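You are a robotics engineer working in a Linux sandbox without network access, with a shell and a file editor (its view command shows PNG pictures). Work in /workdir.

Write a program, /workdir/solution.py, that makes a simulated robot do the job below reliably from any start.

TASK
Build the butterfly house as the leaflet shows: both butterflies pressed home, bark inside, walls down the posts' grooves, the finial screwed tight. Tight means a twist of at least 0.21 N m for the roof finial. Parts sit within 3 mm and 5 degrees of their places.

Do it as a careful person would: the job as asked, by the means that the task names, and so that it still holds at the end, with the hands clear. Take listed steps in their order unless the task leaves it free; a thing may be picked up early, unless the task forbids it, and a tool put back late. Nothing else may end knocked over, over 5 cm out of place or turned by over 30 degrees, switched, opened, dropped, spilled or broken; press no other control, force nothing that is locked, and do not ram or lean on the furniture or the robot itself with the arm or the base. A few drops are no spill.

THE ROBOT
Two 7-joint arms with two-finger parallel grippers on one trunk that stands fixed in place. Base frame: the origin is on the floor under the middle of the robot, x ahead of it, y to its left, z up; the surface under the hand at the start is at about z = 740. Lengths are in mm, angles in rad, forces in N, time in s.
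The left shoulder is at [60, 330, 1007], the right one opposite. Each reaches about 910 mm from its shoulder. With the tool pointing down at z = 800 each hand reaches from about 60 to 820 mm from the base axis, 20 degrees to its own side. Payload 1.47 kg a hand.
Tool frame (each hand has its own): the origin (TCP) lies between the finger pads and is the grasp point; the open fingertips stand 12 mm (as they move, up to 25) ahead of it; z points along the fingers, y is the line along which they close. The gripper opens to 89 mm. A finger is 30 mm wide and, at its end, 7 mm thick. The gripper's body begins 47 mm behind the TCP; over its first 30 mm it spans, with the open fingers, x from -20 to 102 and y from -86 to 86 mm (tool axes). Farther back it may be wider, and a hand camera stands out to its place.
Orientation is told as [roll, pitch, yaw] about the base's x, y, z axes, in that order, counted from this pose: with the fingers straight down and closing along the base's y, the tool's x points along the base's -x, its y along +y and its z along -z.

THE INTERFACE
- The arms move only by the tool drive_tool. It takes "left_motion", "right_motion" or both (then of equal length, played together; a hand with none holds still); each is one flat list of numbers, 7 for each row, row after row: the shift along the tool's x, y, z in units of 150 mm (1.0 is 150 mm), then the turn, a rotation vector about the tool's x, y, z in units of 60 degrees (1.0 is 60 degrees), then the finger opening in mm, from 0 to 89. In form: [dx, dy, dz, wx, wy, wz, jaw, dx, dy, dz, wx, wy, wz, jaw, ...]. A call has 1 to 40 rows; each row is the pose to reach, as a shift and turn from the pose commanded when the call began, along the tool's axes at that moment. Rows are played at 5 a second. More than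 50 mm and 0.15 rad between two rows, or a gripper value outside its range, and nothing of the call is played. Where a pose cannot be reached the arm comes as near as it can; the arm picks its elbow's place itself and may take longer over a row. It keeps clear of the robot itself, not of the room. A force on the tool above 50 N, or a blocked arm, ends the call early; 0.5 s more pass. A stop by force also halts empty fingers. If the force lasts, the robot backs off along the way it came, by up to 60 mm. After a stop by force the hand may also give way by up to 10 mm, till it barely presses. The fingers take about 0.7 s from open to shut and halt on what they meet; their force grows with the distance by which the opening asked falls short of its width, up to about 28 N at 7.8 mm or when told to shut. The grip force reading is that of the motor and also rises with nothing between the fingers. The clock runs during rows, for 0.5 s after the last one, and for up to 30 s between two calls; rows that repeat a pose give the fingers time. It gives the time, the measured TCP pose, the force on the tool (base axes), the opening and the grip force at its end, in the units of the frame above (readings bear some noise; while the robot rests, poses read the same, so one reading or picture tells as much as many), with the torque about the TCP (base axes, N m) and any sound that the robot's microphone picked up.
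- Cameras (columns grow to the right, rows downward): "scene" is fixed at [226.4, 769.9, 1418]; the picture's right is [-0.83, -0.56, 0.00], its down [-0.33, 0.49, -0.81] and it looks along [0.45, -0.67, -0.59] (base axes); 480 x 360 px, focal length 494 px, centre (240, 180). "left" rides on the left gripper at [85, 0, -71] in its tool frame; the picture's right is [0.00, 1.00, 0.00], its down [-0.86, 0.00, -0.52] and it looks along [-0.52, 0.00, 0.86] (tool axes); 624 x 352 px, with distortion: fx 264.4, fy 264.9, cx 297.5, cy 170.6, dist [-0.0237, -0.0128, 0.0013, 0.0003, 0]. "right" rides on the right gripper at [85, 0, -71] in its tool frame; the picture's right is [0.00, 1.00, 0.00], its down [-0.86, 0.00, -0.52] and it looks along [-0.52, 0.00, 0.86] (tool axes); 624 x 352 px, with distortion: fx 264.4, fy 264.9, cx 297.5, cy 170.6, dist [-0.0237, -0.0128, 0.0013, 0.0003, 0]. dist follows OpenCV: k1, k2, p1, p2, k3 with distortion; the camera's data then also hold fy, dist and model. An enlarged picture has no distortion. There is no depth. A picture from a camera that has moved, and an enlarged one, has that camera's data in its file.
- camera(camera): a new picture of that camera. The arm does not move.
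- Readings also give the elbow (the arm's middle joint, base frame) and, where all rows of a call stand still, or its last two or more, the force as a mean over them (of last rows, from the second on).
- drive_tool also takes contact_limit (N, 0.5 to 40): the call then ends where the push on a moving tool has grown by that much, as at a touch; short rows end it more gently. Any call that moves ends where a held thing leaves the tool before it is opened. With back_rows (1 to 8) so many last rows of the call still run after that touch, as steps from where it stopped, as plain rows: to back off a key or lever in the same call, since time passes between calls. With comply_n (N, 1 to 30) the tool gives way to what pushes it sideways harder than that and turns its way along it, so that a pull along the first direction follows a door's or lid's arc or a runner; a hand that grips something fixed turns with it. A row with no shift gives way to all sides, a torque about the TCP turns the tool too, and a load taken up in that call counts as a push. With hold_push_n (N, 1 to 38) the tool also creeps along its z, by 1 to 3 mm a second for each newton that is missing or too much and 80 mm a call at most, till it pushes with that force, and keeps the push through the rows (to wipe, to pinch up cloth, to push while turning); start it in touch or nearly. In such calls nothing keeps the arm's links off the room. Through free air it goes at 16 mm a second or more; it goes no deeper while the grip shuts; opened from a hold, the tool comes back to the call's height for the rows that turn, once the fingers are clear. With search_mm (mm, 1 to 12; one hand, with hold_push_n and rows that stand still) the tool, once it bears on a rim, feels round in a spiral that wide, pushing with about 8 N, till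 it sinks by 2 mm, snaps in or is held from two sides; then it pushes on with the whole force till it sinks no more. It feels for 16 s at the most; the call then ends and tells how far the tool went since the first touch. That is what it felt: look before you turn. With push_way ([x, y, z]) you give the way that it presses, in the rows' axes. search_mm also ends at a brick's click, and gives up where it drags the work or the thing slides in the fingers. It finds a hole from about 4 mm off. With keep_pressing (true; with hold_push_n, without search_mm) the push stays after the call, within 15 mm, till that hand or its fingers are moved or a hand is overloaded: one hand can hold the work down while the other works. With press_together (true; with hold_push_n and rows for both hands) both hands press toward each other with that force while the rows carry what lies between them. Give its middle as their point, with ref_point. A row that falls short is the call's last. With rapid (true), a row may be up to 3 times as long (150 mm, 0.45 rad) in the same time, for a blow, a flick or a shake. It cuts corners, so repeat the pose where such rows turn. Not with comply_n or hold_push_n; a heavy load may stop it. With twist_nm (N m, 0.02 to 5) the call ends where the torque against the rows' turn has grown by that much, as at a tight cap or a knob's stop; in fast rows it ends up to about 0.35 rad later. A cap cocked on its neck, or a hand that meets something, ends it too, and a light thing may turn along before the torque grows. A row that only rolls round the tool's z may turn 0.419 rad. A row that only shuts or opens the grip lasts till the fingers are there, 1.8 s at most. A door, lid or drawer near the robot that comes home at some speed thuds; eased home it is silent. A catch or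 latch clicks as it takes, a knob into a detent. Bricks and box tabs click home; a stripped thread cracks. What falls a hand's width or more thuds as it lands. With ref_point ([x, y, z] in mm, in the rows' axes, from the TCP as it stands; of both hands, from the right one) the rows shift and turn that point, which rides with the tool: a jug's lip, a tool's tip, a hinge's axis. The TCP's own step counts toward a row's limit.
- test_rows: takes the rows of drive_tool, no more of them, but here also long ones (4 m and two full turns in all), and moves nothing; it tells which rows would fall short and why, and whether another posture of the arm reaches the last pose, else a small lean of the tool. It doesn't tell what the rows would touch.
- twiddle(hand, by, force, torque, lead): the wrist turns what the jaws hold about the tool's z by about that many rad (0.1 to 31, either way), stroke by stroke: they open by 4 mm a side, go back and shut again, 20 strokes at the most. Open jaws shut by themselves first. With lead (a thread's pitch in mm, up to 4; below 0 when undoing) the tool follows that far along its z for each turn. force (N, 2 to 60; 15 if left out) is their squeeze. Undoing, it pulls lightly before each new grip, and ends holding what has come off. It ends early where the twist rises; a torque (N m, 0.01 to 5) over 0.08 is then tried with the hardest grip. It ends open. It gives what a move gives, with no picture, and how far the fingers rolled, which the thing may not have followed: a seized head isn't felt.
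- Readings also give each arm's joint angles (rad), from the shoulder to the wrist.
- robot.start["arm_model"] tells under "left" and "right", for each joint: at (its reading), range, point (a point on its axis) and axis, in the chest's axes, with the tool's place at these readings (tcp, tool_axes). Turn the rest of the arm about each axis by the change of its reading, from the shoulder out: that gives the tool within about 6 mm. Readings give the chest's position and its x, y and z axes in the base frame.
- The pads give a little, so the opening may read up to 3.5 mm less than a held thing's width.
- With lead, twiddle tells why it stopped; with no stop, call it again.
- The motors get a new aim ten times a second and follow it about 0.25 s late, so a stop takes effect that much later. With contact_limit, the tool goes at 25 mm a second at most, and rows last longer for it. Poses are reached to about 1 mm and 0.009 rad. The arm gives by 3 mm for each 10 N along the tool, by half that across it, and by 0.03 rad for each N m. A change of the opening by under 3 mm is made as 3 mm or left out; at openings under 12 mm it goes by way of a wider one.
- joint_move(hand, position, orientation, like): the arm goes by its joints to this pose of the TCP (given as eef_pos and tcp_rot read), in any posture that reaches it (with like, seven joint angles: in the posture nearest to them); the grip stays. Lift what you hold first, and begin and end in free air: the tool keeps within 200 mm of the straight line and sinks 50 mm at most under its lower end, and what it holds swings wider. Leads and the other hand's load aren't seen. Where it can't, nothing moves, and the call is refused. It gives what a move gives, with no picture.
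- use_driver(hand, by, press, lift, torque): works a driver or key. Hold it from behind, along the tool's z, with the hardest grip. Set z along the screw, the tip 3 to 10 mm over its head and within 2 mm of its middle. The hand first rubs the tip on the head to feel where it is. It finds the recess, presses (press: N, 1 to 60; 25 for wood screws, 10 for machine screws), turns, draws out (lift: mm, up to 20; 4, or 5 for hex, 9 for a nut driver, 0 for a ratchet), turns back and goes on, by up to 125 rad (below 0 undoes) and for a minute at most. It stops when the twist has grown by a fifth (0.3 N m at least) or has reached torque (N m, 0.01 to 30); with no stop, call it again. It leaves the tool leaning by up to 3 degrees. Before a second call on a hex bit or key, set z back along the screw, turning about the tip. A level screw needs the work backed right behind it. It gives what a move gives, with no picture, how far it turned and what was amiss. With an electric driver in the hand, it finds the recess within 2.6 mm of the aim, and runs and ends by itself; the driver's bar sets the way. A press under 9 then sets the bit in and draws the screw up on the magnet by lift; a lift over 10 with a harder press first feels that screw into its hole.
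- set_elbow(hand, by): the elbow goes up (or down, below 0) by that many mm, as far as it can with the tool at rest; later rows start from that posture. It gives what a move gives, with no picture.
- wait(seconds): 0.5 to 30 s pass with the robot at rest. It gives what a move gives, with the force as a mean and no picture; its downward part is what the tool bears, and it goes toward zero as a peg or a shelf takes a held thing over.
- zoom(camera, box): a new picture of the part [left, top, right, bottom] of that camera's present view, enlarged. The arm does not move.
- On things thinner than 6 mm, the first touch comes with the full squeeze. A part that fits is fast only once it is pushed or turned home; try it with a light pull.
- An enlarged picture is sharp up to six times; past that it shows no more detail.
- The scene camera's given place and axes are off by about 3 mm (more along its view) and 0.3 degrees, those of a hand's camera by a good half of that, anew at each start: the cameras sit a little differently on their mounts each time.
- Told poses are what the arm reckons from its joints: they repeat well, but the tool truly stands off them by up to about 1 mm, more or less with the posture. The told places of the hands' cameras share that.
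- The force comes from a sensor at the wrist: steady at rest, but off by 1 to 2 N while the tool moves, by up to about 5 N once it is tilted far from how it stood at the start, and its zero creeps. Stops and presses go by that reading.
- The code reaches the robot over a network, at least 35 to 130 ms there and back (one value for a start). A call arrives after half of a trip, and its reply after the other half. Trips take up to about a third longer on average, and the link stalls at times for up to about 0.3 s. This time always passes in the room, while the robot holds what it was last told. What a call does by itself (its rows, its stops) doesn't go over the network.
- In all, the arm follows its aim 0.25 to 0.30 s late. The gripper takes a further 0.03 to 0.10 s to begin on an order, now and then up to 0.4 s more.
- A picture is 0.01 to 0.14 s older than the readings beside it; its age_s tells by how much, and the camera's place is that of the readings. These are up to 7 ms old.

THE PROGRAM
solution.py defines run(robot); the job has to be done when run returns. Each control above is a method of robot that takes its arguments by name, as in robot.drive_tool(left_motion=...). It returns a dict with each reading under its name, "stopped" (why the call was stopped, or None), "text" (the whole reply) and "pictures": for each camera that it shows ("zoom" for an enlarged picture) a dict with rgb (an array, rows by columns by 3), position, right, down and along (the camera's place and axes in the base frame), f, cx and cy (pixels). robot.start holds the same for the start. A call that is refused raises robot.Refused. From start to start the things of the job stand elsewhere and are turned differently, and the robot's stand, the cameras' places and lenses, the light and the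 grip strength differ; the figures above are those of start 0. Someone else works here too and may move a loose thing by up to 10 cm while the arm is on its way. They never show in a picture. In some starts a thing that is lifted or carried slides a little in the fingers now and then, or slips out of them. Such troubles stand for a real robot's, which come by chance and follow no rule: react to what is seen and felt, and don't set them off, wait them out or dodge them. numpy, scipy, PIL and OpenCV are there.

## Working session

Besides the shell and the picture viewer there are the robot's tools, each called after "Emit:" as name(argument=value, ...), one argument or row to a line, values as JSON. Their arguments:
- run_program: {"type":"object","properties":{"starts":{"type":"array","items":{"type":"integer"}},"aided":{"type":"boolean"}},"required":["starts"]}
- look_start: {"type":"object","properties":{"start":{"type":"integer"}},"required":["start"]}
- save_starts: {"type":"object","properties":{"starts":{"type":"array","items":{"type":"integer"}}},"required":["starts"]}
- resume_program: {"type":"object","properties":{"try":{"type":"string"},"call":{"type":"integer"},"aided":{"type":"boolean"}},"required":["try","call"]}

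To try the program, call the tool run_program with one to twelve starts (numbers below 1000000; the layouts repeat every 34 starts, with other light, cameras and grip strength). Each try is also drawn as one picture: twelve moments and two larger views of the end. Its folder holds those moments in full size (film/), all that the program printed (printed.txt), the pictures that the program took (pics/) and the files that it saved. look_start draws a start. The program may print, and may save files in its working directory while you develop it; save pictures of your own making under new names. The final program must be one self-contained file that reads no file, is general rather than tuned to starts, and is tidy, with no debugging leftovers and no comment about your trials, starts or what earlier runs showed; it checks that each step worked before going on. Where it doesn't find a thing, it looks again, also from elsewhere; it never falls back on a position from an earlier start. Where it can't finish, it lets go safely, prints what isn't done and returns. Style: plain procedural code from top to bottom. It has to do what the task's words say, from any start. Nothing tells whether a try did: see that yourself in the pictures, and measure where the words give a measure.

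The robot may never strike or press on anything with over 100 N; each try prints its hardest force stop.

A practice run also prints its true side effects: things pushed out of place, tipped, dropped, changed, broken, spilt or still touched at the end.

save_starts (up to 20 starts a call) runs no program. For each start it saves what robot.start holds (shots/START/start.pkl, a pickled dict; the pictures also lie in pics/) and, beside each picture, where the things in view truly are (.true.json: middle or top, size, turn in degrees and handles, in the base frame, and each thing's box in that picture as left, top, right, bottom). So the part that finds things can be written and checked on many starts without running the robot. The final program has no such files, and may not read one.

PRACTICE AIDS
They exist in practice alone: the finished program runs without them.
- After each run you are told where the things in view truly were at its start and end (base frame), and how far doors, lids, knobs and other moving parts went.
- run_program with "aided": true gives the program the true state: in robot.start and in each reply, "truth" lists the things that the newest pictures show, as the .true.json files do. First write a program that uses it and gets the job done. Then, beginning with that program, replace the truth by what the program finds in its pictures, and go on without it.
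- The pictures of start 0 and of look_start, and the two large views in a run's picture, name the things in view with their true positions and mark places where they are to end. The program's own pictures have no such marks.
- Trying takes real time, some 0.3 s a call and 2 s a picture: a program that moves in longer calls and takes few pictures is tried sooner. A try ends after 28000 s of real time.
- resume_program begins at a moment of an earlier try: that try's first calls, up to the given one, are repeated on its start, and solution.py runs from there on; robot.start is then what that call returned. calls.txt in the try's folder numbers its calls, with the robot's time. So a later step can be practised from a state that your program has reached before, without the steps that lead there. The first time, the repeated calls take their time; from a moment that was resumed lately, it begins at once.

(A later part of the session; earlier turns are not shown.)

```bash
cd /workdir; ls; wc -l src/*.py; diff -r src tmp/src_bak12
```

```text
__pycache__
allcases.sh
allsmoke.sh
barktime.py
base.py
brief.sh
cases.py
caseview.py
dev.py
drops.py
e1.py
e2.py
e3.py
edit.py
kin.py
kin0.py
lay.py
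make.py
mock.py
mont.py
ortho.py
p_near.py
picmap.py
pics
probe.py
record.py
rescue.py
runs
seg.sh
shots
show.sh
smoke.py
solution.py
src
start0
strip.py
survey.py
t1.py
t10.py
t11.py
t12.py
t13.py
t14.py
t15.py
t17.py
t18.py
t19.py
t2.py
t20.py
t21.py
t22.py
t23.py
t24.py
t25.py
t26.py
t27.py
t28.py
t29.py
t3.py
t30.py
t31.py
t32.py
t33.py
t34.py
t35.py
t36.py
t37.py
t38.py
t4.py
t5.py
t6.py
t7.py
t8.py
t9.py
tally.sh
tmp
truths.py
why.py
   341 src/a_shapes.py
   307 src/b_arms.py
   192 src/c_fit.py
   262 src/d_robot.py
   415 src/e_find.py
   386 src/f_plan.py
   438 src/g_hands.py
   326 src/h_build.py
  2667 total
diff -r src/f_plan.py tmp/src_bak12/f_plan.py
8,9c8
<     "floor": [((0, 0, 218), rot(Z * a * DEG) @ X, 6, ((0, 18), (20, 16), (-20, 16), (40, 14), (-40, 14)))
<               for a in (60, 90, 120)],
---
>     "floor": [((0, 0, 218), rot(Z * a * DEG) @ X, 6, ((0, 18), (20, 16), (-20, 16))) for a in (60, 90, 120)],
299,323d297
< 
< 
< def way_out(thing):
<     """The shifts that draw a gripped part out from under whatever overhangs it, before it is lifted; often none."""
<     hand, others = thing["held"], obstacles()
<     groups = placed(thing["pose"], part_balls(thing["kind"])), placed(tool(hand), gripper_balls(round(thing["grasp"]["width"]), True))
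< 
<     def rooms(shifts, balls):
<         return clearance(balls + np.c_[shifts, 0 * shifts[:, 0]][:, None], others, 3.0, -np.inf, 0)
< 
<     def depth(up, aside):
<         shifts = np.r_[np.linspace(0 * Z, up, 3), np.linspace(up, up + aside, 9), np.linspace(up + aside, aside + 70 * Z, 12)]
<         return sum((min(0, room[0]) - room).clip(0).max() for room in (rooms(shifts, balls) for balls in groups))
< 
<     straight = depth(0 * Z, 0 * Z)
<     if straight < 2.5:
<         return []
<     ways = [(height * Z, length * rot(Z * heading * DEG) @ X)
<             for height, length, heading in itertools.product((3, 10, 18), (15, 35, 55, 80), range(0, 360, 15))]
<     costs = np.array([depth(up, aside) + norm(aside) / 80 for up, aside in ways])
<     for k in np.argsort(costs)[:(costs < straight - 1).sum()]:
<         up, aside = ways[k]
<         if nudged(hand, reading(hand, "joint angles"), aside + 50 * Z) is not None:
<             return [up, aside]
<     return []
diff -r src/g_hands.py tmp/src_bak12/g_hands.py
123c123
<     hand, loose = way["hand"], not thing["base"] and thing["kind"] not in BIG
---
>     hand, may_swing = way["hand"], thing["kind"] in LONG and not thing["base"]
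127,128d126
<     for shift in way_out(thing) if loose else ():
<         glide(hand, shifted(NOW["aim"][hand], shift), contact_limit=6)
132c130
<     if loose and thing["kind"] in LONG:
---
>     if may_swing:
```

```bash
cd /workdir; cat src/a_shapes.py src/f_plan.py
```

```text
"""Builds the butterfly house that the leaflet shows.

Lengths are in mm. A pose is a 4 x 4 matrix. Every thing is modelled by convex solids; the same
models serve to find it in pictures and to keep the arms clear of it.
"""
import contextlib
import functools
import itertools

import cv2
import numpy as np
from scipy.sparse.csgraph import dijkstra
from scipy.spatial import ConvexHull
from scipy.spatial.transform import Rotation

DEG = np.pi / 180
X, Y, Z = np.eye(3)
HANDS = ("left", "right")
RNG = np.random.default_rng(0)
EDGE_DATA = ("edge", "along", "n1", "n2", "smooth")


# ---------------------------------------------------------------- poses

def pose(place=(0, 0, 0), turn=None):
    T = np.eye(4)
    T[:3, 3] = place
    if turn is not None:
        T[:3, :3] = turn
    return T


def rot(vector):
    return Rotation.from_rotvec(vector).as_matrix()


def rotvec(R):
    return Rotation.from_matrix(R[:3, :3]).as_rotvec()


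def yawed(degrees, place=(0, 0, 0)):
    return pose(place, rot(Z * degrees * DEG))


def inv(T):
    return pose(-T[:3, :3].T @ T[:3, 3], T[:3, :3].T)


def at(T, points):
    return np.asarray(points, float) @ T[:3, :3].T + T[:3, 3]


def shifted(T, by):
    return pose(T[:3, 3] + by, T[:3, :3])


def turned(T, vector, about):
    R = rot(vector)
    return pose(about - R @ about, R) @ T


def norm(v):
    return np.linalg.norm(v, axis=-1)


def unit(v):
    return v / np.maximum(norm(v), 1e-9)[..., None]


def apart(A, B):
    """Distance and angle (degrees) between two poses."""
    return norm(A[:3, 3] - B[:3, 3]), norm(rotvec(inv(A) @ B)) / DEG


# ---------------------------------------------------------------- shapes

def solid(points, colour=None):
    """A convex solid: its face planes, triangles and creases."""
    points = np.array(points, float)
    hull = ConvexHull(points)
    normals = hull.equations[:, :3]
    creases = [(*points[np.delete(hull.simplices[i], k)], normals[i], normals[j])
               for i, others in enumerate(hull.neighbors) for k, j in enumerate(others)
               if i < j and normals[i] @ normals[j] < 0.99999]
    first = np.unique(hull.equations.round(4) + 0.0, axis=0, return_index=True)[1]
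    return dict(points=points, colour=colour, planes=hull.equations[first], normals=normals,
                triangles=points[hull.simplices], creases=creases, low=points.min(0), high=points.max(0))


def box(xs, ys, zs, colour=None):
    return solid(list(itertools.product(xs, ys, zs)), colour)


def taper(levels, colour=None, centre=(0, 0)):
    """A stack of rectangles, each given as (z, half length, half width)."""
    return solid([(centre[0] + i * a, centre[1] + j * b, z)
                  for z, a, b in levels for i in (-1, 1) for j in (-1, 1)], colour)


def lathe(levels, colour=None, centre=(0, 0), sides=24):
    """A stack of circles, each given as (z, radius)."""
    angles = np.arange(sides) * 2 * np.pi / sides
    grow = 1 / np.cos(np.pi / sides / 1.25)
    return solid([(centre[0] + grow * r * np.cos(a), centre[1] + grow * r * np.sin(a), z)
                  for z, r in levels for a in angles], colour)


def outside(piece, points):
    """How far points lie outside a solid (below zero: inside)."""
    return (points @ piece["planes"][:, :3].T + piece["planes"][:, 3]).max(-1)


def filled(solids, cuts, points):
    full = np.any([outside(s, points) < 0 for s in solids], axis=0)
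    return full & ~np.any([outside(c, points) < 0.01 for c in cuts], axis=0) if cuts else full


def shape(solids, cuts=(), step=1.0):
    """A thing's model: solids less cuts, with points along its edges and points on its skin."""
    rows = []
    for piece in list(solids) + list(cuts):
        for a, b, n1, n2 in piece["creases"]:
            count = max(1, round(norm(b - a) / step))
            rows += [(a + (b - a) * (k + 0.5) / count, (b - a) / count, n1, n2) for k in range(count)]
    point, along, n1, n2 = np.array(rows).transpose(1, 0, 2)
    angles = (np.arange(16) + 0.37) * np.pi / 8
    ring = n1[:, None] * np.cos(angles)[:, None] + np.cross(unit(along), n1)[:, None] * np.sin(angles)[:, None]
    share = filled(solids, cuts, point[:, None] + 0.2 * ring).mean(1)
    smooth = (n1 * n2).sum(1) > np.cos(24 * DEG)
    keep = (share > 0) & (share < 1) & (smooth | (share != 0.5))
    triangles = np.concatenate([s["triangles"] for s in solids])
    areas = norm(np.cross(triangles[:, 1] - triangles[:, 0], triangles[:, 2] - triangles[:, 0])) / 2
    pick = RNG.choice(len(areas), 1500, p=areas / areas.sum())
    skin = (triangles[pick] * RNG.dirichlet([1, 1, 1], len(pick))[..., None]).sum(1)
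    normal = np.concatenate([s["normals"] for s in solids])[pick]
    colour = np.array([s["colour"] for s in solids for _ in s["triangles"]])[pick]
    bare = ~filled(solids, (), skin + 0.1 * normal)
    corners = np.concatenate([s["points"] for s in solids])
    return dict(solids=solids, edge=point[keep], along=along[keep], n1=n1[keep], n2=n2[keep], smooth=smooth[keep],
                skin=skin[bare], normal=normal[bare], colour=colour[bare], area=np.full(bare.sum(), areas.sum() / len(pick)),
                corners=corners, middle=(corners.min(0) + corners.max(0)) / 2, size=norm(np.ptp(corners, axis=0)))


def merged(members):
    """One model of several, each given with its pose."""
    model = {key: np.concatenate([at(T, m[key]) for m, T in members]) for key in ("edge", "skin", "corners")}
    model.update({key: np.concatenate([m[key] @ T[:3, :3].T for m, T in members]) for key in ("along", "n1", "n2", "normal")})
    model.update({key: np.concatenate([m[key] for m, T in members]) for key in ("smooth", "colour", "area")})
    model["solids"] = [solid(at(T, s["points"]), s["colour"]) for m, T in members for s in m["solids"]]
    return dict(model, middle=members[0][0]["middle"], size=norm(np.ptp(model["corners"], axis=0)))


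def slot(x, y, length, width, zs):
    return box((x - length / 2, x + length / 2), (y - width / 2, y + width / 2), zs)


def floor_shape():
    cuts = [slot(x, y, 12.6, 12.6, (8, 20)) for x in (-45, 45) for y in (-45, 45)]
    cuts += [slot(x, 0, 11, 41, (10, 20)) for x in (-19, 19)]
    cuts += [lathe([(8, r), (20, r)], centre=c) for r, c in ((15.5, (0, -98)), (4.2, (-52, -108)), (4.2, (52, -108)))]
    return shape([box((-72, 72), (-132, 66), (0, 20), "cedar"), lathe([(20, 3), (244, 3)], "cedar", sides=16)], cuts)


def post_shape():
    grooves = [[(x, y * w, z) for x in (4, 10) for y in (-1, 1) for z, w in levels]
               for levels in (((11, 3.5), (155, 3.5)), ((155, 3.5), (161, 5.4)))]
    cuts = [solid(np.array(g)[:, order]) for g in grooves for order in ([0, 1, 2], [1, 0, 2])]
    return shape([taper([(11, 10, 10), (161, 10, 10)], "ivory"),
                  taper([(0, 3.5, 3.5), (3, 6, 6), (11, 6, 6)], "ivory")], cuts)


def wall_shape(colour, openings):
    cuts = [solid([(x + 4.5 * np.cos(a), y, 74.5 + (half - 4.5) * np.sign(np.sin(a)) + 4.5 * np.sin(a))
                   for a in np.arange(7.5, 360, 15) * DEG for y in (-3, 3)]) for x, half in openings]
    return shape([taper([(0, 38, 2), (3, 40, 3), (146, 40, 3), (149, 38, 2)], colour)], cuts)


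def butterfly_shape(colour, notch, fore, hind):
    wings = [solid([(side * x, y, z + 0.25 * x) for x, y in [(1.5, 0), notch] + outline for z in (49.8, 52.8)], colour)
             for outline in (fore, hind) for side in (-1, 1)]
    return shape([lathe([(0, 2.7), (1.3, 4), (11, 4)], "pine"), lathe([(11, 6.7), (15, 6.7)], "green"),
                  lathe([(15, 3.8), (38.9, 3.8)], "green"), box((-7, 7), (-11.8, 11.8), (38.9, 51.5), "black")] + wings,
                 step=0.6)


def rack_shape(length, width, cuts):
    return shape([taper([(0, length / 2, width / 2), (20, length / 2, width / 2)], "slate")], cuts)


POST_SEATS = (-75, -25, 25, 75)
WALL_SEATS = ((-52, -50), (52, -50), (-52, 50), (52, 50))
BARK_SEATS = (-90, -40)
STEM_SEATS = (18, 85)
SHAPES = {
    "floor": floor_shape(),
    "post": post_shape(),
    "back wall": wall_shape("pink", []),
    "side wall": wall_shape("teal", [(0, 40)]),
    "front wall": wall_shape("yellow", [(-21, 35), (0, 50), (21, 35)]),
    "bark": shape([taper([(0, 18.5, 3.5), (2.5, 20, 5), (122.5, 20, 5), (125, 18.5, 3.5)], "brown")]),
    "roof": shape([taper([(6, 74, 74), (10, 74, 74), (47, 16, 16)], "red"), taper([(47, 16, 16), (69, 16, 16)], "ivory"),
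                   taper([(0, 64, 64), (6, 64, 64)], "ivory")], [slot(0, 0, 7.4, 7.4, (47, 69))]),
    "cup": shape([lathe([(0, 13.4), (2.5, 15), (28, 15)], "copper", sides=32)],
                 [lathe([(4, 12.8), (28, 12.8)], sides=32)], 0.6),
    "finial": shape([lathe([(0, 14.3), (20, 14.3), (26, 10), (33, 3.8)], "brown", sides=32),
                     lathe([(33, 3.8), (40, 2)], "brown", sides=16)], [lathe([(0, 3.5), (12, 3.5)])], 0.6),
    "orange butterfly": butterfly_shape("orange", (17.5, 0.7),
                                        [(22.8, 7.5), (24.7, 16), (21.9, 20.1), (13, 18.1), (4.3, 10.6)],
                                        [(19.9, -5), (18.5, -12.7), (12, -17.8), (5.9, -14.5), (2.2, -8)]),
    "blue butterfly": butterfly_shape("blue", (15.2, 0.1),
                                      [(20, 1.5), (23.9, 7), (23, 13.3), (17.7, 17.2), (9.7, 16.4), (3.9, 11.4)],
                                      [(19.9, -4.5), (19.4, -11), (13.4, -15.7), (6.4, -14.1), (2.3, -8)]),
    "leaflet": shape([solid([(x + 0.5 * up, y, 0.866 * up) for x in (0, 200) for y in (-900, 900) for up in (0, 310)],
                            "paper")], step=50),
    "post rack": rack_shape(200, 56, [slot(x, 0, 13, 13, (8, 20)) for x in POST_SEATS]),
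    "wall rack": rack_shape(210, 140, [slot(x, y, 82.5, 7.2, (6, 20)) for x, y in WALL_SEATS]),
    "bark rack": rack_shape(230, 70, [slot(x, 0, 11.5, 41.5, (8, 20)) for x in BARK_SEATS]
                            + [lathe([(8, 4.7), (20, 4.7)], centre=(x, 0)) for x in STEM_SEATS]),
    "haze": shape([box((380, 1100), (-900, 900), (700, 985), "paper")], step=200),
    "wrist": shape([taper([(-250, 52, 52), (-150, 45, 45)], "ivory")], step=10),
    "hand": shape([box((-58, 108), (-86, 86), (-150, -45), "black"), box((-20, 20), (-64, 64), (-45, 25), "black")], step=10),
    "whirl": shape([lathe([(25, 36), (-58, 75)], "black"), lathe([(-58, 115), (-150, 115)], "black")], step=10),
    "forearm": shape([taper([(-330, 55, 55), (50, 55, 55)], "ivory", (-15, 0))], step=10),
}


def tip_reach(gap):
    """How far the fingertips stand ahead of the TCP at this opening."""
    return np.sqrt(52 ** 2 - (gap / 2 - 9) ** 2) - 26.5


def finger_solids(gap):
    """Pads, their backs and the linkage, in the tool's frame."""
    half, tip = gap / 2, tip_reach(gap)
    elbow = [np.interp(gap, (0, 10, 30, 60, 89), v) for v in ((52, 57.5, 66, 77.5, 86), (-39.5, -42, -49, -58, -71))]
    pieces = [[(x, half + y, tip + z) for x, z in ((-16, -42), (16, -42), (-16, -3), (16, -3), (-13, 0), (13, 0))
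               for y in (0, 6.6)],
              [(x, half + y, tip + z) for x, z in ((-8.5, -42), (8.5, -42), (-8.5, -15), (8.5, -15), (-4, -10.3), (4, -10.3))
               for y in (6.6, 13.4)],
              [(x, y, z) for x in (-15, 15) for y, z in ((half + 2, tip - 42), (half + 16, tip - 42), (10, -55), (40, -55))],
              [(x, y, z) for x in (-8, 8) for y, z in ((half + 16, tip - 42), (elbow[0], elbow[1] + 4),
                                                       (elbow[0], elbow[1] - 4), (40, elbow[1] - 26))]]
    return [solid(np.array(p) * (1, side, 1), "black") for p in pieces for side in (-1, 1)]


# ---------------------------------------------------------------- the things of the job

WALLS = ("side wall", "back wall", "front wall")
BUTTERFLIES = ("orange butterfly", "blue butterfly")
SMALL = ("cup", "finial", *BUTTERFLIES)
REVERSIBLE = ("bark", *WALLS)
LONG = ("post", *REVERSIBLE)
SYMMETRY = {**dict.fromkeys(REVERSIBLE, 2), "roof": 4, "cup": 12, "finial": 12}
# For each rack: the kinds that a seat takes, and where such a part sits.
SEATS = {"post rack": [(("post",), pose((x, 0, 9))) for x in POST_SEATS],
         "wall rack": [(WALLS, pose((x, y, 6.5))) for x, y in WALL_SEATS],
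         "bark rack": [(("bark",), yawed(90, (x, 0, 8))) for x in BARK_SEATS]
         + [(BUTTERFLIES, pose((x, 0, 9))) for x in STEM_SEATS]}
STOCK = {"wall rack": ["side wall", "front wall", "back wall", "side wall"], "bark rack": ["bark"] * 2, "post rack": ["post"] * 4}
BIG = ("floor", "roof", *SEATS)
# How a loose part may rest: its tilt and its roll about its own axis.
RESTS = {"cup": ((0, 0), (90, 0), (180, 0)), "finial": ((91, 0), (0, 0), (122, 0)),
         "post": ((90, 0), (0, 0)), "bark": ((90, 0), (90, 90), (0, 0)), **dict.fromkeys(WALLS, ((90, 0), (90, 90), (0, 0))),
         **dict.fromkeys(BUTTERFLIES, ((80, 0), (75, 180), (70, 90), (70, -90), (180, 0)))}
# The leaflet's steps. A seat: the kind of part, its pose on the floor and how deep it goes in.
STEPS = (
    [("cup", pose((0, -98, 8)), 12), ("orange butterfly", pose((-52, -108, 9.5)), 11), ("blue butterfly", pose((52, -108, 9.5)), 11)],
    [("bark", yawed(90, (x, 0, 8)), 12) for x in (-19, 19)],
    [("post", yawed(yaw) @ pose((-45, -45, 9)), 11) for yaw in (0, 90, 180, 270)],
    [("side wall", yawed(90, (x, 0, 20)), 150) for x in (-45, 45)] + [("back wall", pose((0, 45, 20)), 150)],
    [("front wall", pose((0, -45, 20)), 150)],
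    [("roof", pose((0, 0, 163)), 81)],
    [("finial", pose((0, 0, 233)), 11)],
)
NOW = {}


def add_thing(kind, T=None, base=None, seat=None):
    NOW["things"].append(dict(kind=kind, pose=T, base=base, seat=seat, held=None, done=False, failed=(), sunk=0, drags=0, was=None))
    return NOW["things"][-1]


def things_of(*kinds):
    return [t for t in NOW["things"] if t["kind"] in kinds]


def members(base):
    return [t for t in NOW["things"] if base is not None and t["base"] is base]


def obstacles(*but):
    return [t for t in NOW["things"] if t["pose"] is not None and not (t["base"] or t)["held"] and not t["held"]
            and not any(t is b for b in but)]


def load(hand):
    return next((t for t in NOW["things"] if t["held"] == hand), None)


def set_pose(thing, T):
    """Notes where a thing is; whatever sits in it goes along."""
    for member in members(thing):
        member["pose"] = None if T is None else T @ member["seat"]
    thing["pose"] = T


def seat_in(thing, base, T):
    thing.update(base=base, seat=inv(base["pose"]) @ T if base else None, held=None)
    set_pose(thing, T)


def lose(thing):
    thing.update(held=None, base=None, done=False, was=thing["pose"])
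    set_pose(thing, None)


def model_of(thing):
    """A thing's model, together with whatever sits in it."""
    parts = [(SHAPES[t["kind"]], t["seat"]) for t in members(thing)]
    return merged([(SHAPES[thing["kind"]], np.eye(4))] + parts) if parts else SHAPES[thing["kind"]]


def resting(kind, tilt, roll):
    """The pose of a part at rest, counted from the spot on the table under its middle."""
    R = rot(X * tilt * DEG) @ rot(Z * roll * DEG)
< truncated lines 326-465 >
...place.get("arm", []), []
    for T in place["poses"]:
        if (T @ grasp["tool"])[2, 2] > 0.2:
            continue
        for drop in place["drops"]:
            path = tool_path(grasp, shifted(T, drop * Z), place["sunk"] + RISE - drop)
            if not within_reach(hand, path):
                break
            room = room_for(grasp, path, others)
            if room > 0:
                arm = reach(hand, path, others)
                if arm:
                    mouth = foot_of(thing["kind"], shifted(T, (place["sunk"] + 10) * Z))[::3]
                    unseen = hidden(mouth, at(path[2], CAMERA[:3, 3]), blockers(thing)).mean() if place["base"] else 0
                    failures = sum(0.6 + 1.5 * (number == grasp["number"]) for used, number in thing["failed"] if used == hand)
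                    ways.append(dict(hand=hand, grasp=grasp, pose=T, seat=inv(origin(place["base"])) @ T, drop=drop,
                                     postures=arm[0], place=place,
                                     cost=arm[1] + grasp["cost"] / 2 + place["cost"] + 2 / (room + 1) + drop / 20
                                     + 2 * unseen + failures))
                break
    return cheapest(ways)


def cost(chain):
    """What a chain of ways to take and to leave a part costs, with the turns of the wrist between them."""
    return sum(way["cost"] for way in chain) + sum(abs(pick["postures"][2, 6] - drop["postures"][2, 6]) / 3
                                                   for pick, drop in zip(chain[::2], chain[1::2])
                                                   if "postures" in pick and "postures" in drop)


def cheapest(ways):
    return min(filter(None, ways), key=lambda way: way["cost"], default=None)


def is_free(thing, T, base):
    """Whether a part has room at this pose in a base."""
    others = [t for t in obstacles(thing, base) if t["base"] is not base]
    return clearance(placed(T, part_balls(thing["kind"])), others, 1.0, -np.inf) > 0 \
        and all(norm((t["pose"] - T)[:3, 3]) > 8 for t in members(base) if t is not thing)


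def table_spots(thing, rest, others, count):
    """The roomiest spots on the table for a part that rests in this way."""
    grid = np.array(list(itertools.product(range(470, 760, 25), range(-450, 451, 25), [TABLE])))
    balls = placed(np.array([shifted(rest, point) for point in grid]), part_balls(thing["kind"])[::3])
    room = clearance(balls, others, 75.0, -np.inf)
    merit = room - np.abs(grid[:, 1]) / 20 - np.abs(grid[:, 0] - 560) / 10
    merit[(room < 15) | (balls[..., 0].min(1) < 425)] = -np.inf
    for rank in range(count):
        if np.isfinite(merit.max()):
            best = grid[merit.argmax()]
            merit[norm(grid - best) < 105] = -np.inf
            yield dict(spot(thing["kind"], shifted(rest, best), None, 0), cost=rank / 12)


def standing_places(thing, *reserved):
    """Free seats in the racks and free spots on the table where a part can be stood and taken anew."""
    kind, places = thing["kind"], []
    yaws = range(0, 360, {"post": 90, **dict.fromkeys(BUTTERFLIES, 45)}.get(kind, 360))
    for rack in things_of(*SEATS):
        for kinds, seat in SEATS[rack["kind"]] if rack["pose"] is not None else ():
            if kind in kinds and is_free(thing, rack["pose"] @ seat, rack):
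                places += [spot(kind, rack["pose"] @ seat @ yawed(yaw), rack, 20 - seat[2, 3]) for yaw in yaws]
    if kind in ("cup", "finial", "roof"):
        places += table_spots(thing, np.eye(4), obstacles(thing) + list(reserved), 14)
    return places


def lying_places(thing, *reserved):
    """Free spots on the table where a part can be laid and taken anew."""
    kind, others = thing["kind"], obstacles(thing) + list(reserved)
    rests = [resting(kind, *rest) for rest in RESTS.get(kind, ())[:2] if 0 < rest[0] < 180]
    return [place for rest in rests for yaw in range(0, 360, 45) for place in table_spots(thing, yawed(yaw) @ rest, others, 3)]


def hand_over_ways(thing, giver, taker):
    """The way for one hand to hold out a part and the way for the other to take it, or None. The hands meet in a V."""
    (hand, grasp), (other, second) = giver, taker
    A, B = grasp["tool"], second["tool"]
    if hand == other or not -0.85 < A[:3, 2] @ B[:3, 2] < 0.65 or any(
            clearance(placed(B, gripper_balls(gap, True)), [gripper_at(A, width)], 6.0, -np.inf) < 5
            for gap, width in ((second["open"], round(grasp["width"])), (round(second["width"]), grasp["open"]))):
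        return None
    down, across = unit(A[:3, 2] + B[:3, 2]), unit(A[:3, 2] - B[:3, 2]) * SIDE[other]
    level = pose(turn=np.array([np.cross(down, across), across, -down])) @ pose(-(A + B)[:3, 3] / 2)
    for place, lean in MEETINGS:
        T = pose(place, rot(-Y * lean * DEG)) @ level
        meeting = dict(spot(thing["kind"], T, None, -RISE), poses=[T], cost=1)
        if clearance(placed(T, part_balls(thing["kind"])), obstacles(thing), 50.0) > 35:
            offer = way_at(thing, meeting, hand, grasp)
            way = offer and way_at(thing, dict(meeting, arm=arm_at(hand, offer["postures"][0])[1:]), other, second)
            if way:
                return [offer, way]
    return None


def will_do(kind, grasp):
    """Whether a grasp serves for a part's last move: the finial is turned, a butterfly pressed."""
    if kind in BUTTERFLIES:
        return grasp["width"] == 33.5 and grasp["lean"] < 30
    return not grasp["odd"] and (kind != "finial" or grasp["tool"][2, 2] < -np.cos(4 * DEG))


def moves_to(thing, places):
    """All single moves that bring a part to one of these places."""
    picks = filter(None, (way_at(thing, present_spot(thing), hand, grasp) for hand in HANDS for grasp in grasps(thing["kind"])))
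    return [(pick, drop) for pick in picks for place in places
            for drop in [way_at(thing, place, pick["hand"], pick["grasp"])] if drop]


def can_carry(thing, pick, drop):
    """Whether a part and what sits in it have a free way from where they are taken to where they are left."""
    H = pick["grasp"]["tool"]
    groups = [gripper_balls(pick["grasp"]["open"], True)] + load_balls(thing, inv(H), -(pick["pose"] @ H)[2, :3])
    return find_way(pick["hand"], pick["postures"][2], drop["postures"][2], groups,
                    obstacles(thing, *members(thing)), sway_of(thing), 4) is not None


def route(thing, goal, effort):
    """The cheapest way to bring a part to its goal: a list of (way to take, way to leave).

    Effort 0 allows one move, 1 up to four, and 2 odd grasps as well. With 3 the part is just put down anywhere else."""
    kind = thing["kind"]
    holds = [(hand, grasp) for hand in HANDS for grasp in grasps(kind)]
    fresh = range(len(holds))
    if thing["held"]:
        holds.append((thing["held"], held_grasp(thing)))
    elif effort > 1 and not thing["base"]:
        holds += [(hand, grasp) for hand in HANDS for sort in ((True, 14), (False, 7), (True, 7)) for grasp in grasps(kind, *sort)]
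    places = [present_spot(thing), goal]

    @functools.cache
    def way(place, hold):
        if place == 0 and thing["held"]:
            return dict(cost=0) if hold == len(holds) - 1 else None
        return way_at(thing, places[place], *holds[hold])

    @functools.cache
    def numbers(means):
        first = len(places)
        places.extend(means(thing))
        return range(first, len(places))

    def extended(chains, wanted, means):
        longer = {}
        if means is hand_over_ways:
            for hold, before in itertools.product(wanted, sorted(chains, key=lambda hold: cost(chains[hold]))):
                if hold not in longer and (ways := hand_over_ways(thing, holds[before], holds[hold])):
                    longer[hold] = chains[before] + ways
            return longer
        for place in numbers(means):
            arrivals = [chain + [way(place, hold)] for hold, chain in chains.items() if way(place, hold)]
            for hold in wanted if arrivals else ():
                if way(place, hold):
                    chain = min(arrivals, key=cost) + [way(place, hold)]
                    longer[hold] = min(longer.get(hold, chain), chain, key=cost)
        return longer

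    last = [hold for hold, (hand, grasp) in enumerate(holds)
            if will_do(kind, grasp) and thing["failed"].count((hand, grasp["number"])) < 2 and way(1, hold)]
    chains = {hold: [way(0, hold)] for hold in range(len(holds)) if last and way(0, hold)}
    if effort == 3:
        return [(min(chains.values(), key=cost)[0], ANYWHERE)] if chains and not thing["base"] else []
    ends = {hold: chain for hold, chain in chains.items() if hold in last}
    all_means = [standing_places] + [hand_over_ways] * (kind in LONG + BUTTERFLIES) + [lying_places] * (kind in SMALL)
    unreached, last = [hold for hold in fresh if hold not in chains], [hold for hold in last if hold in fresh]
    for more in (2, 1, 0) if effort and last else ():
        chains = dict(sorted(chains.items(), key=lambda item: cost(item[1]))[:24])
        for means in all_means:
            ends = ends or extended(chains, last, means)
        if more and not ends:
            chains = {hold: chain for means in all_means[::-1] for hold, chain in extended(chains, unreached, means).items()}
            unreached = [hold for hold in unreached if hold not in chains]
    chain = min((chain + [way(1, hold)] for hold, chain in ends.items()), key=cost, default=[])
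    return list(zip(chain[::2], chain[1::2]))


def way_out(thing):
    """The shifts that draw a gripped part out from under whatever overhangs it, before it is lifted; often none."""
    hand, others = thing["held"], obstacles()
    groups = placed(thing["pose"], part_balls(thing["kind"])), placed(tool(hand), gripper_balls(round(thing["grasp"]["width"]), True))

    def rooms(shifts, balls):
        return clearance(balls + np.c_[shifts, 0 * shifts[:, 0]][:, None], others, 3.0, -np.inf, 0)

    def depth(up, aside):
        shifts = np.r_[np.linspace(0 * Z, up, 3), np.linspace(up, up + aside, 9), np.linspace(up + aside, aside + 70 * Z, 12)]
        return sum((min(0, room[0]) - room).clip(0).max() for room in (rooms(shifts, balls) for balls in groups))

    straight = depth(0 * Z, 0 * Z)
    if straight < 2.5:
        return []
    ways = [(height * Z, length * rot(Z * heading * DEG) @ X)
            for height, length, heading in itertools.product((3, 10, 18), (15, 35, 55, 80), range(0, 360, 15))]
    costs = np.array([depth(up, aside) + norm(aside) / 80 for up, aside in ways])
    for k in np.argsort(costs)[:(costs < straight - 1).sum()]:
        up, aside = ways[k]
        if nudged(hand, reading(hand, "joint angles"), aside + 50 * Z) is not None:
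            return [up, aside]
    return []


def ways_to_press(thing, home):
    """The ways in which a hand can push on a part's top with its shut fingertips; upright if it can, else leaning."""
    above = max(0, (thing["pose"] - home)[2, 3])
    for leans in ((0,), (20, -20)):
        ways = []
        for lean, turn, hand in itertools.product(leans, range(0, 360, 30), HANDS):
            H = pose(TOPS[thing["kind"]] * Z, rot(X * lean * DEG) @ DOWN) @ pose((0, 6.6 * np.sign(lean), -tip_reach(0)))
            ways.append(way_at(thing, dict(spot(thing["kind"], home, None, above + 10), poses=[home @ yawed(turn)]), hand,
                               dict(tool=H, width=0, open=0, cost=0, number=None)))
        if any(ways):
            break
    return list(filter(None, ways))


def way_to_drag(thing):
    """How shut fingertips can drag a part, by its top, to where it has more room: the hand, its poses and its postures."""
    kind, T, others = thing["kind"], thing["pose"], obstacles(thing)
    skin, balls, middle = at(T, SHAPES[kind]["skin"]), placed(T, part_balls(kind)), at(T, SHAPES[kind]["middle"])
    shifts = np.array([length * rot(Z * heading * DEG) @ X for heading in range(0, 360, 15) for length in (45, 70, 100)])
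    rooms = clearance(balls + np.multiply.outer(np.linspace(0, 1, 7), np.c_[shifts, 0 * shifts[:, 0]])[:, :, None], others, 55.0, -np.inf)
    merit = rooms[-1] - norm(middle + shifts - (middle + shifts).clip((500, -350, 0), (680, 350, 2000))) / 3 - norm(shifts) / 10
    merit[(rooms.min(0) < np.minimum(rooms[0], 0) - 1.5) | (middle[0] + shifts[:, 0] < 445)] = -np.inf
    low_end = T[:3, 2] * SHAPES[kind]["size"] * (kind in LONG) * (-0.3 if T[2, 2] > 0 else 0.3)
    points = [np.r_[p[:2], skin[norm((skin - p)[:, :2]) < 14, 2].max()] for p in (middle, middle + low_end, middle - low_end)]
    for by, point in itertools.product(shifts[np.argsort(-merit)[:min(12, np.isfinite(merit).sum())]], points):
        ways = []
        for heading, lean, hand in itertools.product(range(0, 360, 30), (0, 25, 45), HANDS):
            U = leaning(point, heading, lean, 180) @ pose((13 * bool(lean), 0, -tip_reach(0)))
            path = [U, shifted(U, BACK_OFF * Z), shifted(U, by / 2), shifted(U, by), shifted(U, by + BACK_OFF * Z)]
            if within_reach(hand, path) and clearance(placed(np.array(path), gripper_balls(0, True)), others, 2.0, -np.inf).min() > 0:
                if arm := reach(hand, path, others):
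                    ways.append(dict(hand=hand, pose=U, by=by, postures=arm[0], cost=arm[1] + lean / 10))
        if ways:
            return cheapest(ways)
    return None


def way_to_right(thing, home):
    """How one fingertip of an open hand can draw the top of a leaning strip of bark back over its slot."""
    others, top = obstacles(thing), SHAPES["bark"]["corners"][:, 2].max()
    by, skin = at(home, top * Z) - at(thing["pose"], top * Z), dots(gripper_solids(89), 4)
    for tilts in ([np.eye(3)], [rot(rot(Z * heading * DEG) @ X * 9 * DEG) for heading in range(0, 360, 45)]):
        poses = np.array([pose(at(thing["pose"], (along, 0, top)), tilt @ (home @ yawed(yaw))[:3, :3] @ DOWN)
                          @ pose((0, side * 47.8, -tip_reach(89))) for tilt in tilts for yaw in range(0, 360, 15)
                          for along in (-24, -20, -15, 0, 15, 20, 24) for side in (-1, 1)])
        rooms = np.full(len(poses), 9.0)
        for share, height in itertools.product((0, 1), range(0, 100, 20)):
            balls = placed(poses[rooms > 1.5], np.c_[skin, 0 * skin[:, 0]]) + np.r_[share * by + height * Z, 0]
            rooms[rooms > 1.5] = np.minimum(rooms[rooms > 1.5], clearance(balls, others, 9.0, rod=0))
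        ways = []
        for k, hand in itertools.product(np.argsort(-rooms)[:min(40, (rooms > 1.5).sum())], HANDS):
            if arm := reach(hand, [poses[k], shifted(poses[k], OVER_ROD * Z), shifted(poses[k], by)], others):
                ways.append(dict(hand=hand, pose=poses[k], by=by, postures=arm[0], cost=arm[1] + 12 / rooms[k]))
        if ways:
            return cheapest(ways)
    return None


def goal_for(seat, floor):
    kind, T, sunk = seat
    return spot(kind, floor["pose"] @ T, floor, sunk, (33, 39, 46, 56) if kind in WALLS else (0,))
```

```bash
cd /workdir; sed -n 322,345p src/a_shapes.py; sed -n 1,125p src/f_plan.py
```

```text
def resting(kind, tilt, roll):
    """The pose of a part at rest, counted from the spot on the table under its middle."""
    R = rot(X * tilt * DEG) @ rot(Z * roll * DEG)
    middle = R @ SHAPES[kind]["middle"]
    return pose((-middle[0], -middle[1], -(SHAPES[kind]["corners"] @ R.T)[:, 2].min()), R)


def upended(kind, T):
    body = SHAPES[kind]["solids"][0]
    return T @ turned(np.eye(4), Y * np.pi, (body["low"] + body["high"]) / 2)


def alike(kind, T, other):
    """Of the poses that are as good as T, the one nearest to another pose."""
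    if kind in REVERSIBLE and T[:3, 2] @ other[:3, 2] < 0:
        T = upended(kind, T)
    step = 360 / SYMMETRY.get(kind, 1) if SYMMETRY.get(kind, 1) <= 4 else 0.1
    R = (inv(T) @ other)[:2, :2]
    return T @ yawed(round(np.arctan2(R[1, 0] - R[0, 1], R.trace()) / DEG / step) * step)


# ---------------------------------------------------------------- choosing grasps and places to change grip

# A handle: its centre, the axis along which the jaws close, the width there, and pairs of the tool's lean about that
# axis and how far the fingertips go past the centre. The shallow ones are for a part that lies flat.
HANDLES = {
    "floor": [((0, 0, 218), rot(Z * a * DEG) @ X, 6, ((0, 18), (20, 16), (-20, 16), (40, 14), (-40, 14)))
              for a in (60, 90, 120)],
    "post": [((0, 0, z), axis, 20, [(side * lean, depth) for lean, depth in leans for side in (-1, 1) if lean or side > 0])
             for axis in (X, Y) for z, leans in ((137, ((0, 16), (22, 14), (45, 12))),
                                                 (128, ((45, -2), (65, 2), (90, 7.5))), (60, ((90, 7.5),)))],
    **dict.fromkeys(WALLS, [((0, 0, 129), X, 80, ((0, 9), (10, 8), (20, 7), (30, 6), (40, 5), (60, 5))),
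                            ((0, 0, 129), X, 80, ((90, 1.5), (70, -3))), ((0, 0, 50), X, 80, ((90, 1.5), (90, 10)))]),
    "bark": [((0, 0, 101), X, 40, ((0, 14), (20, 13), (35, 12), (50, 10), (70, 10), (90, 3), (65, -2.7), (45, -8.7))),
             ((10, 0, 104), Y, 10, ((35, 10), (50, 10), (70, 10))), ((0, 0, 35), X, 40, ((90, 3), (90, 10)))],
    "roof": [((0, 0, 60), X, 32, ((0, 11), (20, 6), (35, 2)))],
    "cup": [((0, 0, 22), X, 30, ((0, 7), (20, 2), (45, 2), (70, 4), (90, 10), (110, 4), (135, 2))),
            ((0, 0, 10), X, 30, ((135, 6), (180, 12)))],
    "finial": [((0, 0, 11), X, 28.6, ((0, 8), (70, 7), (90, 8), (110, 7), (130, 3))),
               ((0, 0, 15), X, 28.6, ((30, 5), (45, 2), (60, 4)))],
    **dict.fromkeys(BUTTERFLIES, [((0, 4, 54), X, 47.5, [(lean, 8) for lean in range(-100, 81, 20)]),
                                  ((0, 0, 33), X, 14, ((-90, 6), (90, 6), (-110, 5))), ((0, 0, 10), X, 13.4, ((-100, 4), (100, 4))),
                                  ((0, 1, 52), Y, 33.5, ((0, 12), (-20, 12), (20, 12), (-80, 6), (80, 6)))]),
}
TOPS = {**dict.fromkeys(BUTTERFLIES, 57.5), **dict.fromkeys(WALLS, 149)}
BACK_OFF = 60
RISE = 35
OVER_ROD = 135
# Where the hands may meet, and how far they lean forward there.
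MEETINGS = (((600, 0, 1090), 0), ((620, 0, 1090), 30), ((540, -100, 1070), 15), ((540, 100, 1070), 15), ((600, 0, 1140), 55))
ANYWHERE = dict(pose=pose((570, 0, TABLE)), place=dict(sunk=0), cost=50)


def odd_handles(kind):
    """Further handles, by which a part can be picked up however it has fallen."""
    if kind in BUTTERFLIES:
        leans = [(75, 2.5), (90, 2.5), (90, 5), (105, 2.5), (105, 5), (120, 2), (145, 8), (165, 8)]
        return [(13 * Z, rot(Z * a * DEG) @ X, 13.4, leans) for a in range(0, 360, 15)]
    (half_x, half_y, length), handles = SHAPES[kind]["corners"].max(0), []
    for axis, width, half in ((X, 2 * half_x, half_y), (Y, 2 * half_y, half_x)) if kind in LONG else ():
        inset = min(half, 10)
        for z, side in itertools.product(np.linspace(24, length - 18, 6), (1, -1) if kind == "post" else (1,)):
            leans = [(side * lean, (inset - 1.5 - 13 * abs(np.cos(lean * DEG))) / np.sin(lean * DEG)) for lean in (70, 90, 110)]
            leans += [(side * lean, 9) for lean in (50, 70, 90, 110, 130)]
            handles.append((z * Z - side * (half - inset) * np.cross(Z, axis), axis, width, leans))
        for z, ahead in ((length - 12, 0), (22, 180)):
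            handles.append((z * Z, axis, width, [(ahead + lean, 6) for lean in (-30, 0, 30)]))
    return handles


@functools.cache
def grasps(kind, odd=False, slack=14):
    """The ways to hold a part: the tool's pose in the part's frame, the openings, and how awkward that is."""
    found = []
    for centre, axis, width, leans in odd_handles(kind) if odd else HANDLES[kind]:
        for (lean, depth), side in itertools.product(leans, (1, -1)):
            if lean == 0 and side < 0 and kind in SYMMETRY:
                continue
            z = rot(axis * lean * DEG) @ -Z
            H = pose(centre + z * (depth - tip_reach(width)), np.c_[np.cross(side * axis, z), side * axis, z])
            foot = at(inv(H @ CAMERA), (0, 0, 0))
            hidden_foot = abs(foot[1]) > 0.6 * foot[2] or unit(at(H, CAMERA[:3, 3]))[2] > np.cos(12 * DEG)
            awkward = 6 - depth / 4 + norm(centre - SHAPES[kind]["middle"]) / 50 if odd \
                else abs(lean) / 25 + 1.5 * hidden_foot + max(0, -depth) / 4
            found.append(dict(tool=H, width=width, open=min(89, round(width) + slack), lean=abs(lean), odd=odd,
                              number=(odd, len(found)), cost=awkward + 14 - slack))
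    return found


def held_grasp(thing):
    return dict(thing["grasp"], tool=inv(thing["grip"]))


def spot(kind, T, base, sunk, drops=(0,)):
    """A place for a part: its alike poses, what it sits in and how deep. Drops are heights to let it slide from."""
    turns = np.arange(0, 360, 360 / SYMMETRY.get(kind, 1))
    if len(turns) > 4 and abs(T[2, 2]) < 0.8:
        turns = np.add.outer((0, 180), (0, -12, 12, -24, 24)).ravel() - np.arctan2(T[2, 0], T[2, 1]) / DEG
    poses = [T @ yawed(turn) for turn in turns]
    if kind in REVERSIBLE and T[2, 2] < 0.8:
        poses += [upended(kind, U) for U in poses]
    return dict(poses=poses, base=base, sunk=sunk, drops=drops, cost=0)


def origin(base):
    return base["pose"] if base else np.eye(4)


def present_pose(thing):
    return at_rest(thing)[0] if thing["kind"] in LONG and not (thing["base"] or thing["held"]) else thing["pose"]


def present_spot(thing):
    deep = thing["base"] is not None and thing["base"]["kind"] == "floor" and thing["kind"] in ("roof", "finial")
    return spot(thing["kind"], present_pose(thing), thing["base"], TABLE + 244 - thing["pose"][2, 3] if deep else 10)


def tool_path(grasp, T, rise):
    """The tool's poses at a part, backed off from it and raised with it."""
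    U = T @ grasp["tool"]
    return [U, U @ pose((0, 0, -BACK_OFF)), shifted(U, rise * Z)]


def room_for(grasp, path, others):
    """The least room that the gripper has along such a path."""
    there, back, raised = path
    opened = np.array([shifted(there, k * (back - there)[:3, 3]) for k in (0, 0.3, 0.6, 1)])
    shut = np.array([shifted(there, k * (raised - there)[:3, 3]) for k in (0, 0.15, 0.5, 1)])
    room = clearance(placed(opened[0], gripper_balls(grasp["open"])), others, 6.0)
    if room > -3:
        room = min(clearance(placed(poses, gripper_balls(gap)), others, 6.0).min()
                   for poses, gap in ((opened, grasp["open"]), (shut, round(grasp["width"]))))
    return room


def foot_of(kind, T):
    corners = SHAPES[kind]["corners"]
    return at(T, corners[corners[:, 2] < 15])


def way_at(thing, place, hand, grasp):
    """The best way for a hand to take or leave a part at a place with a grasp, or None."""
    others, ways = obstacles(thing, *members(thing)) + place.get("arm", []), []
    for T in place["poses"]:
```

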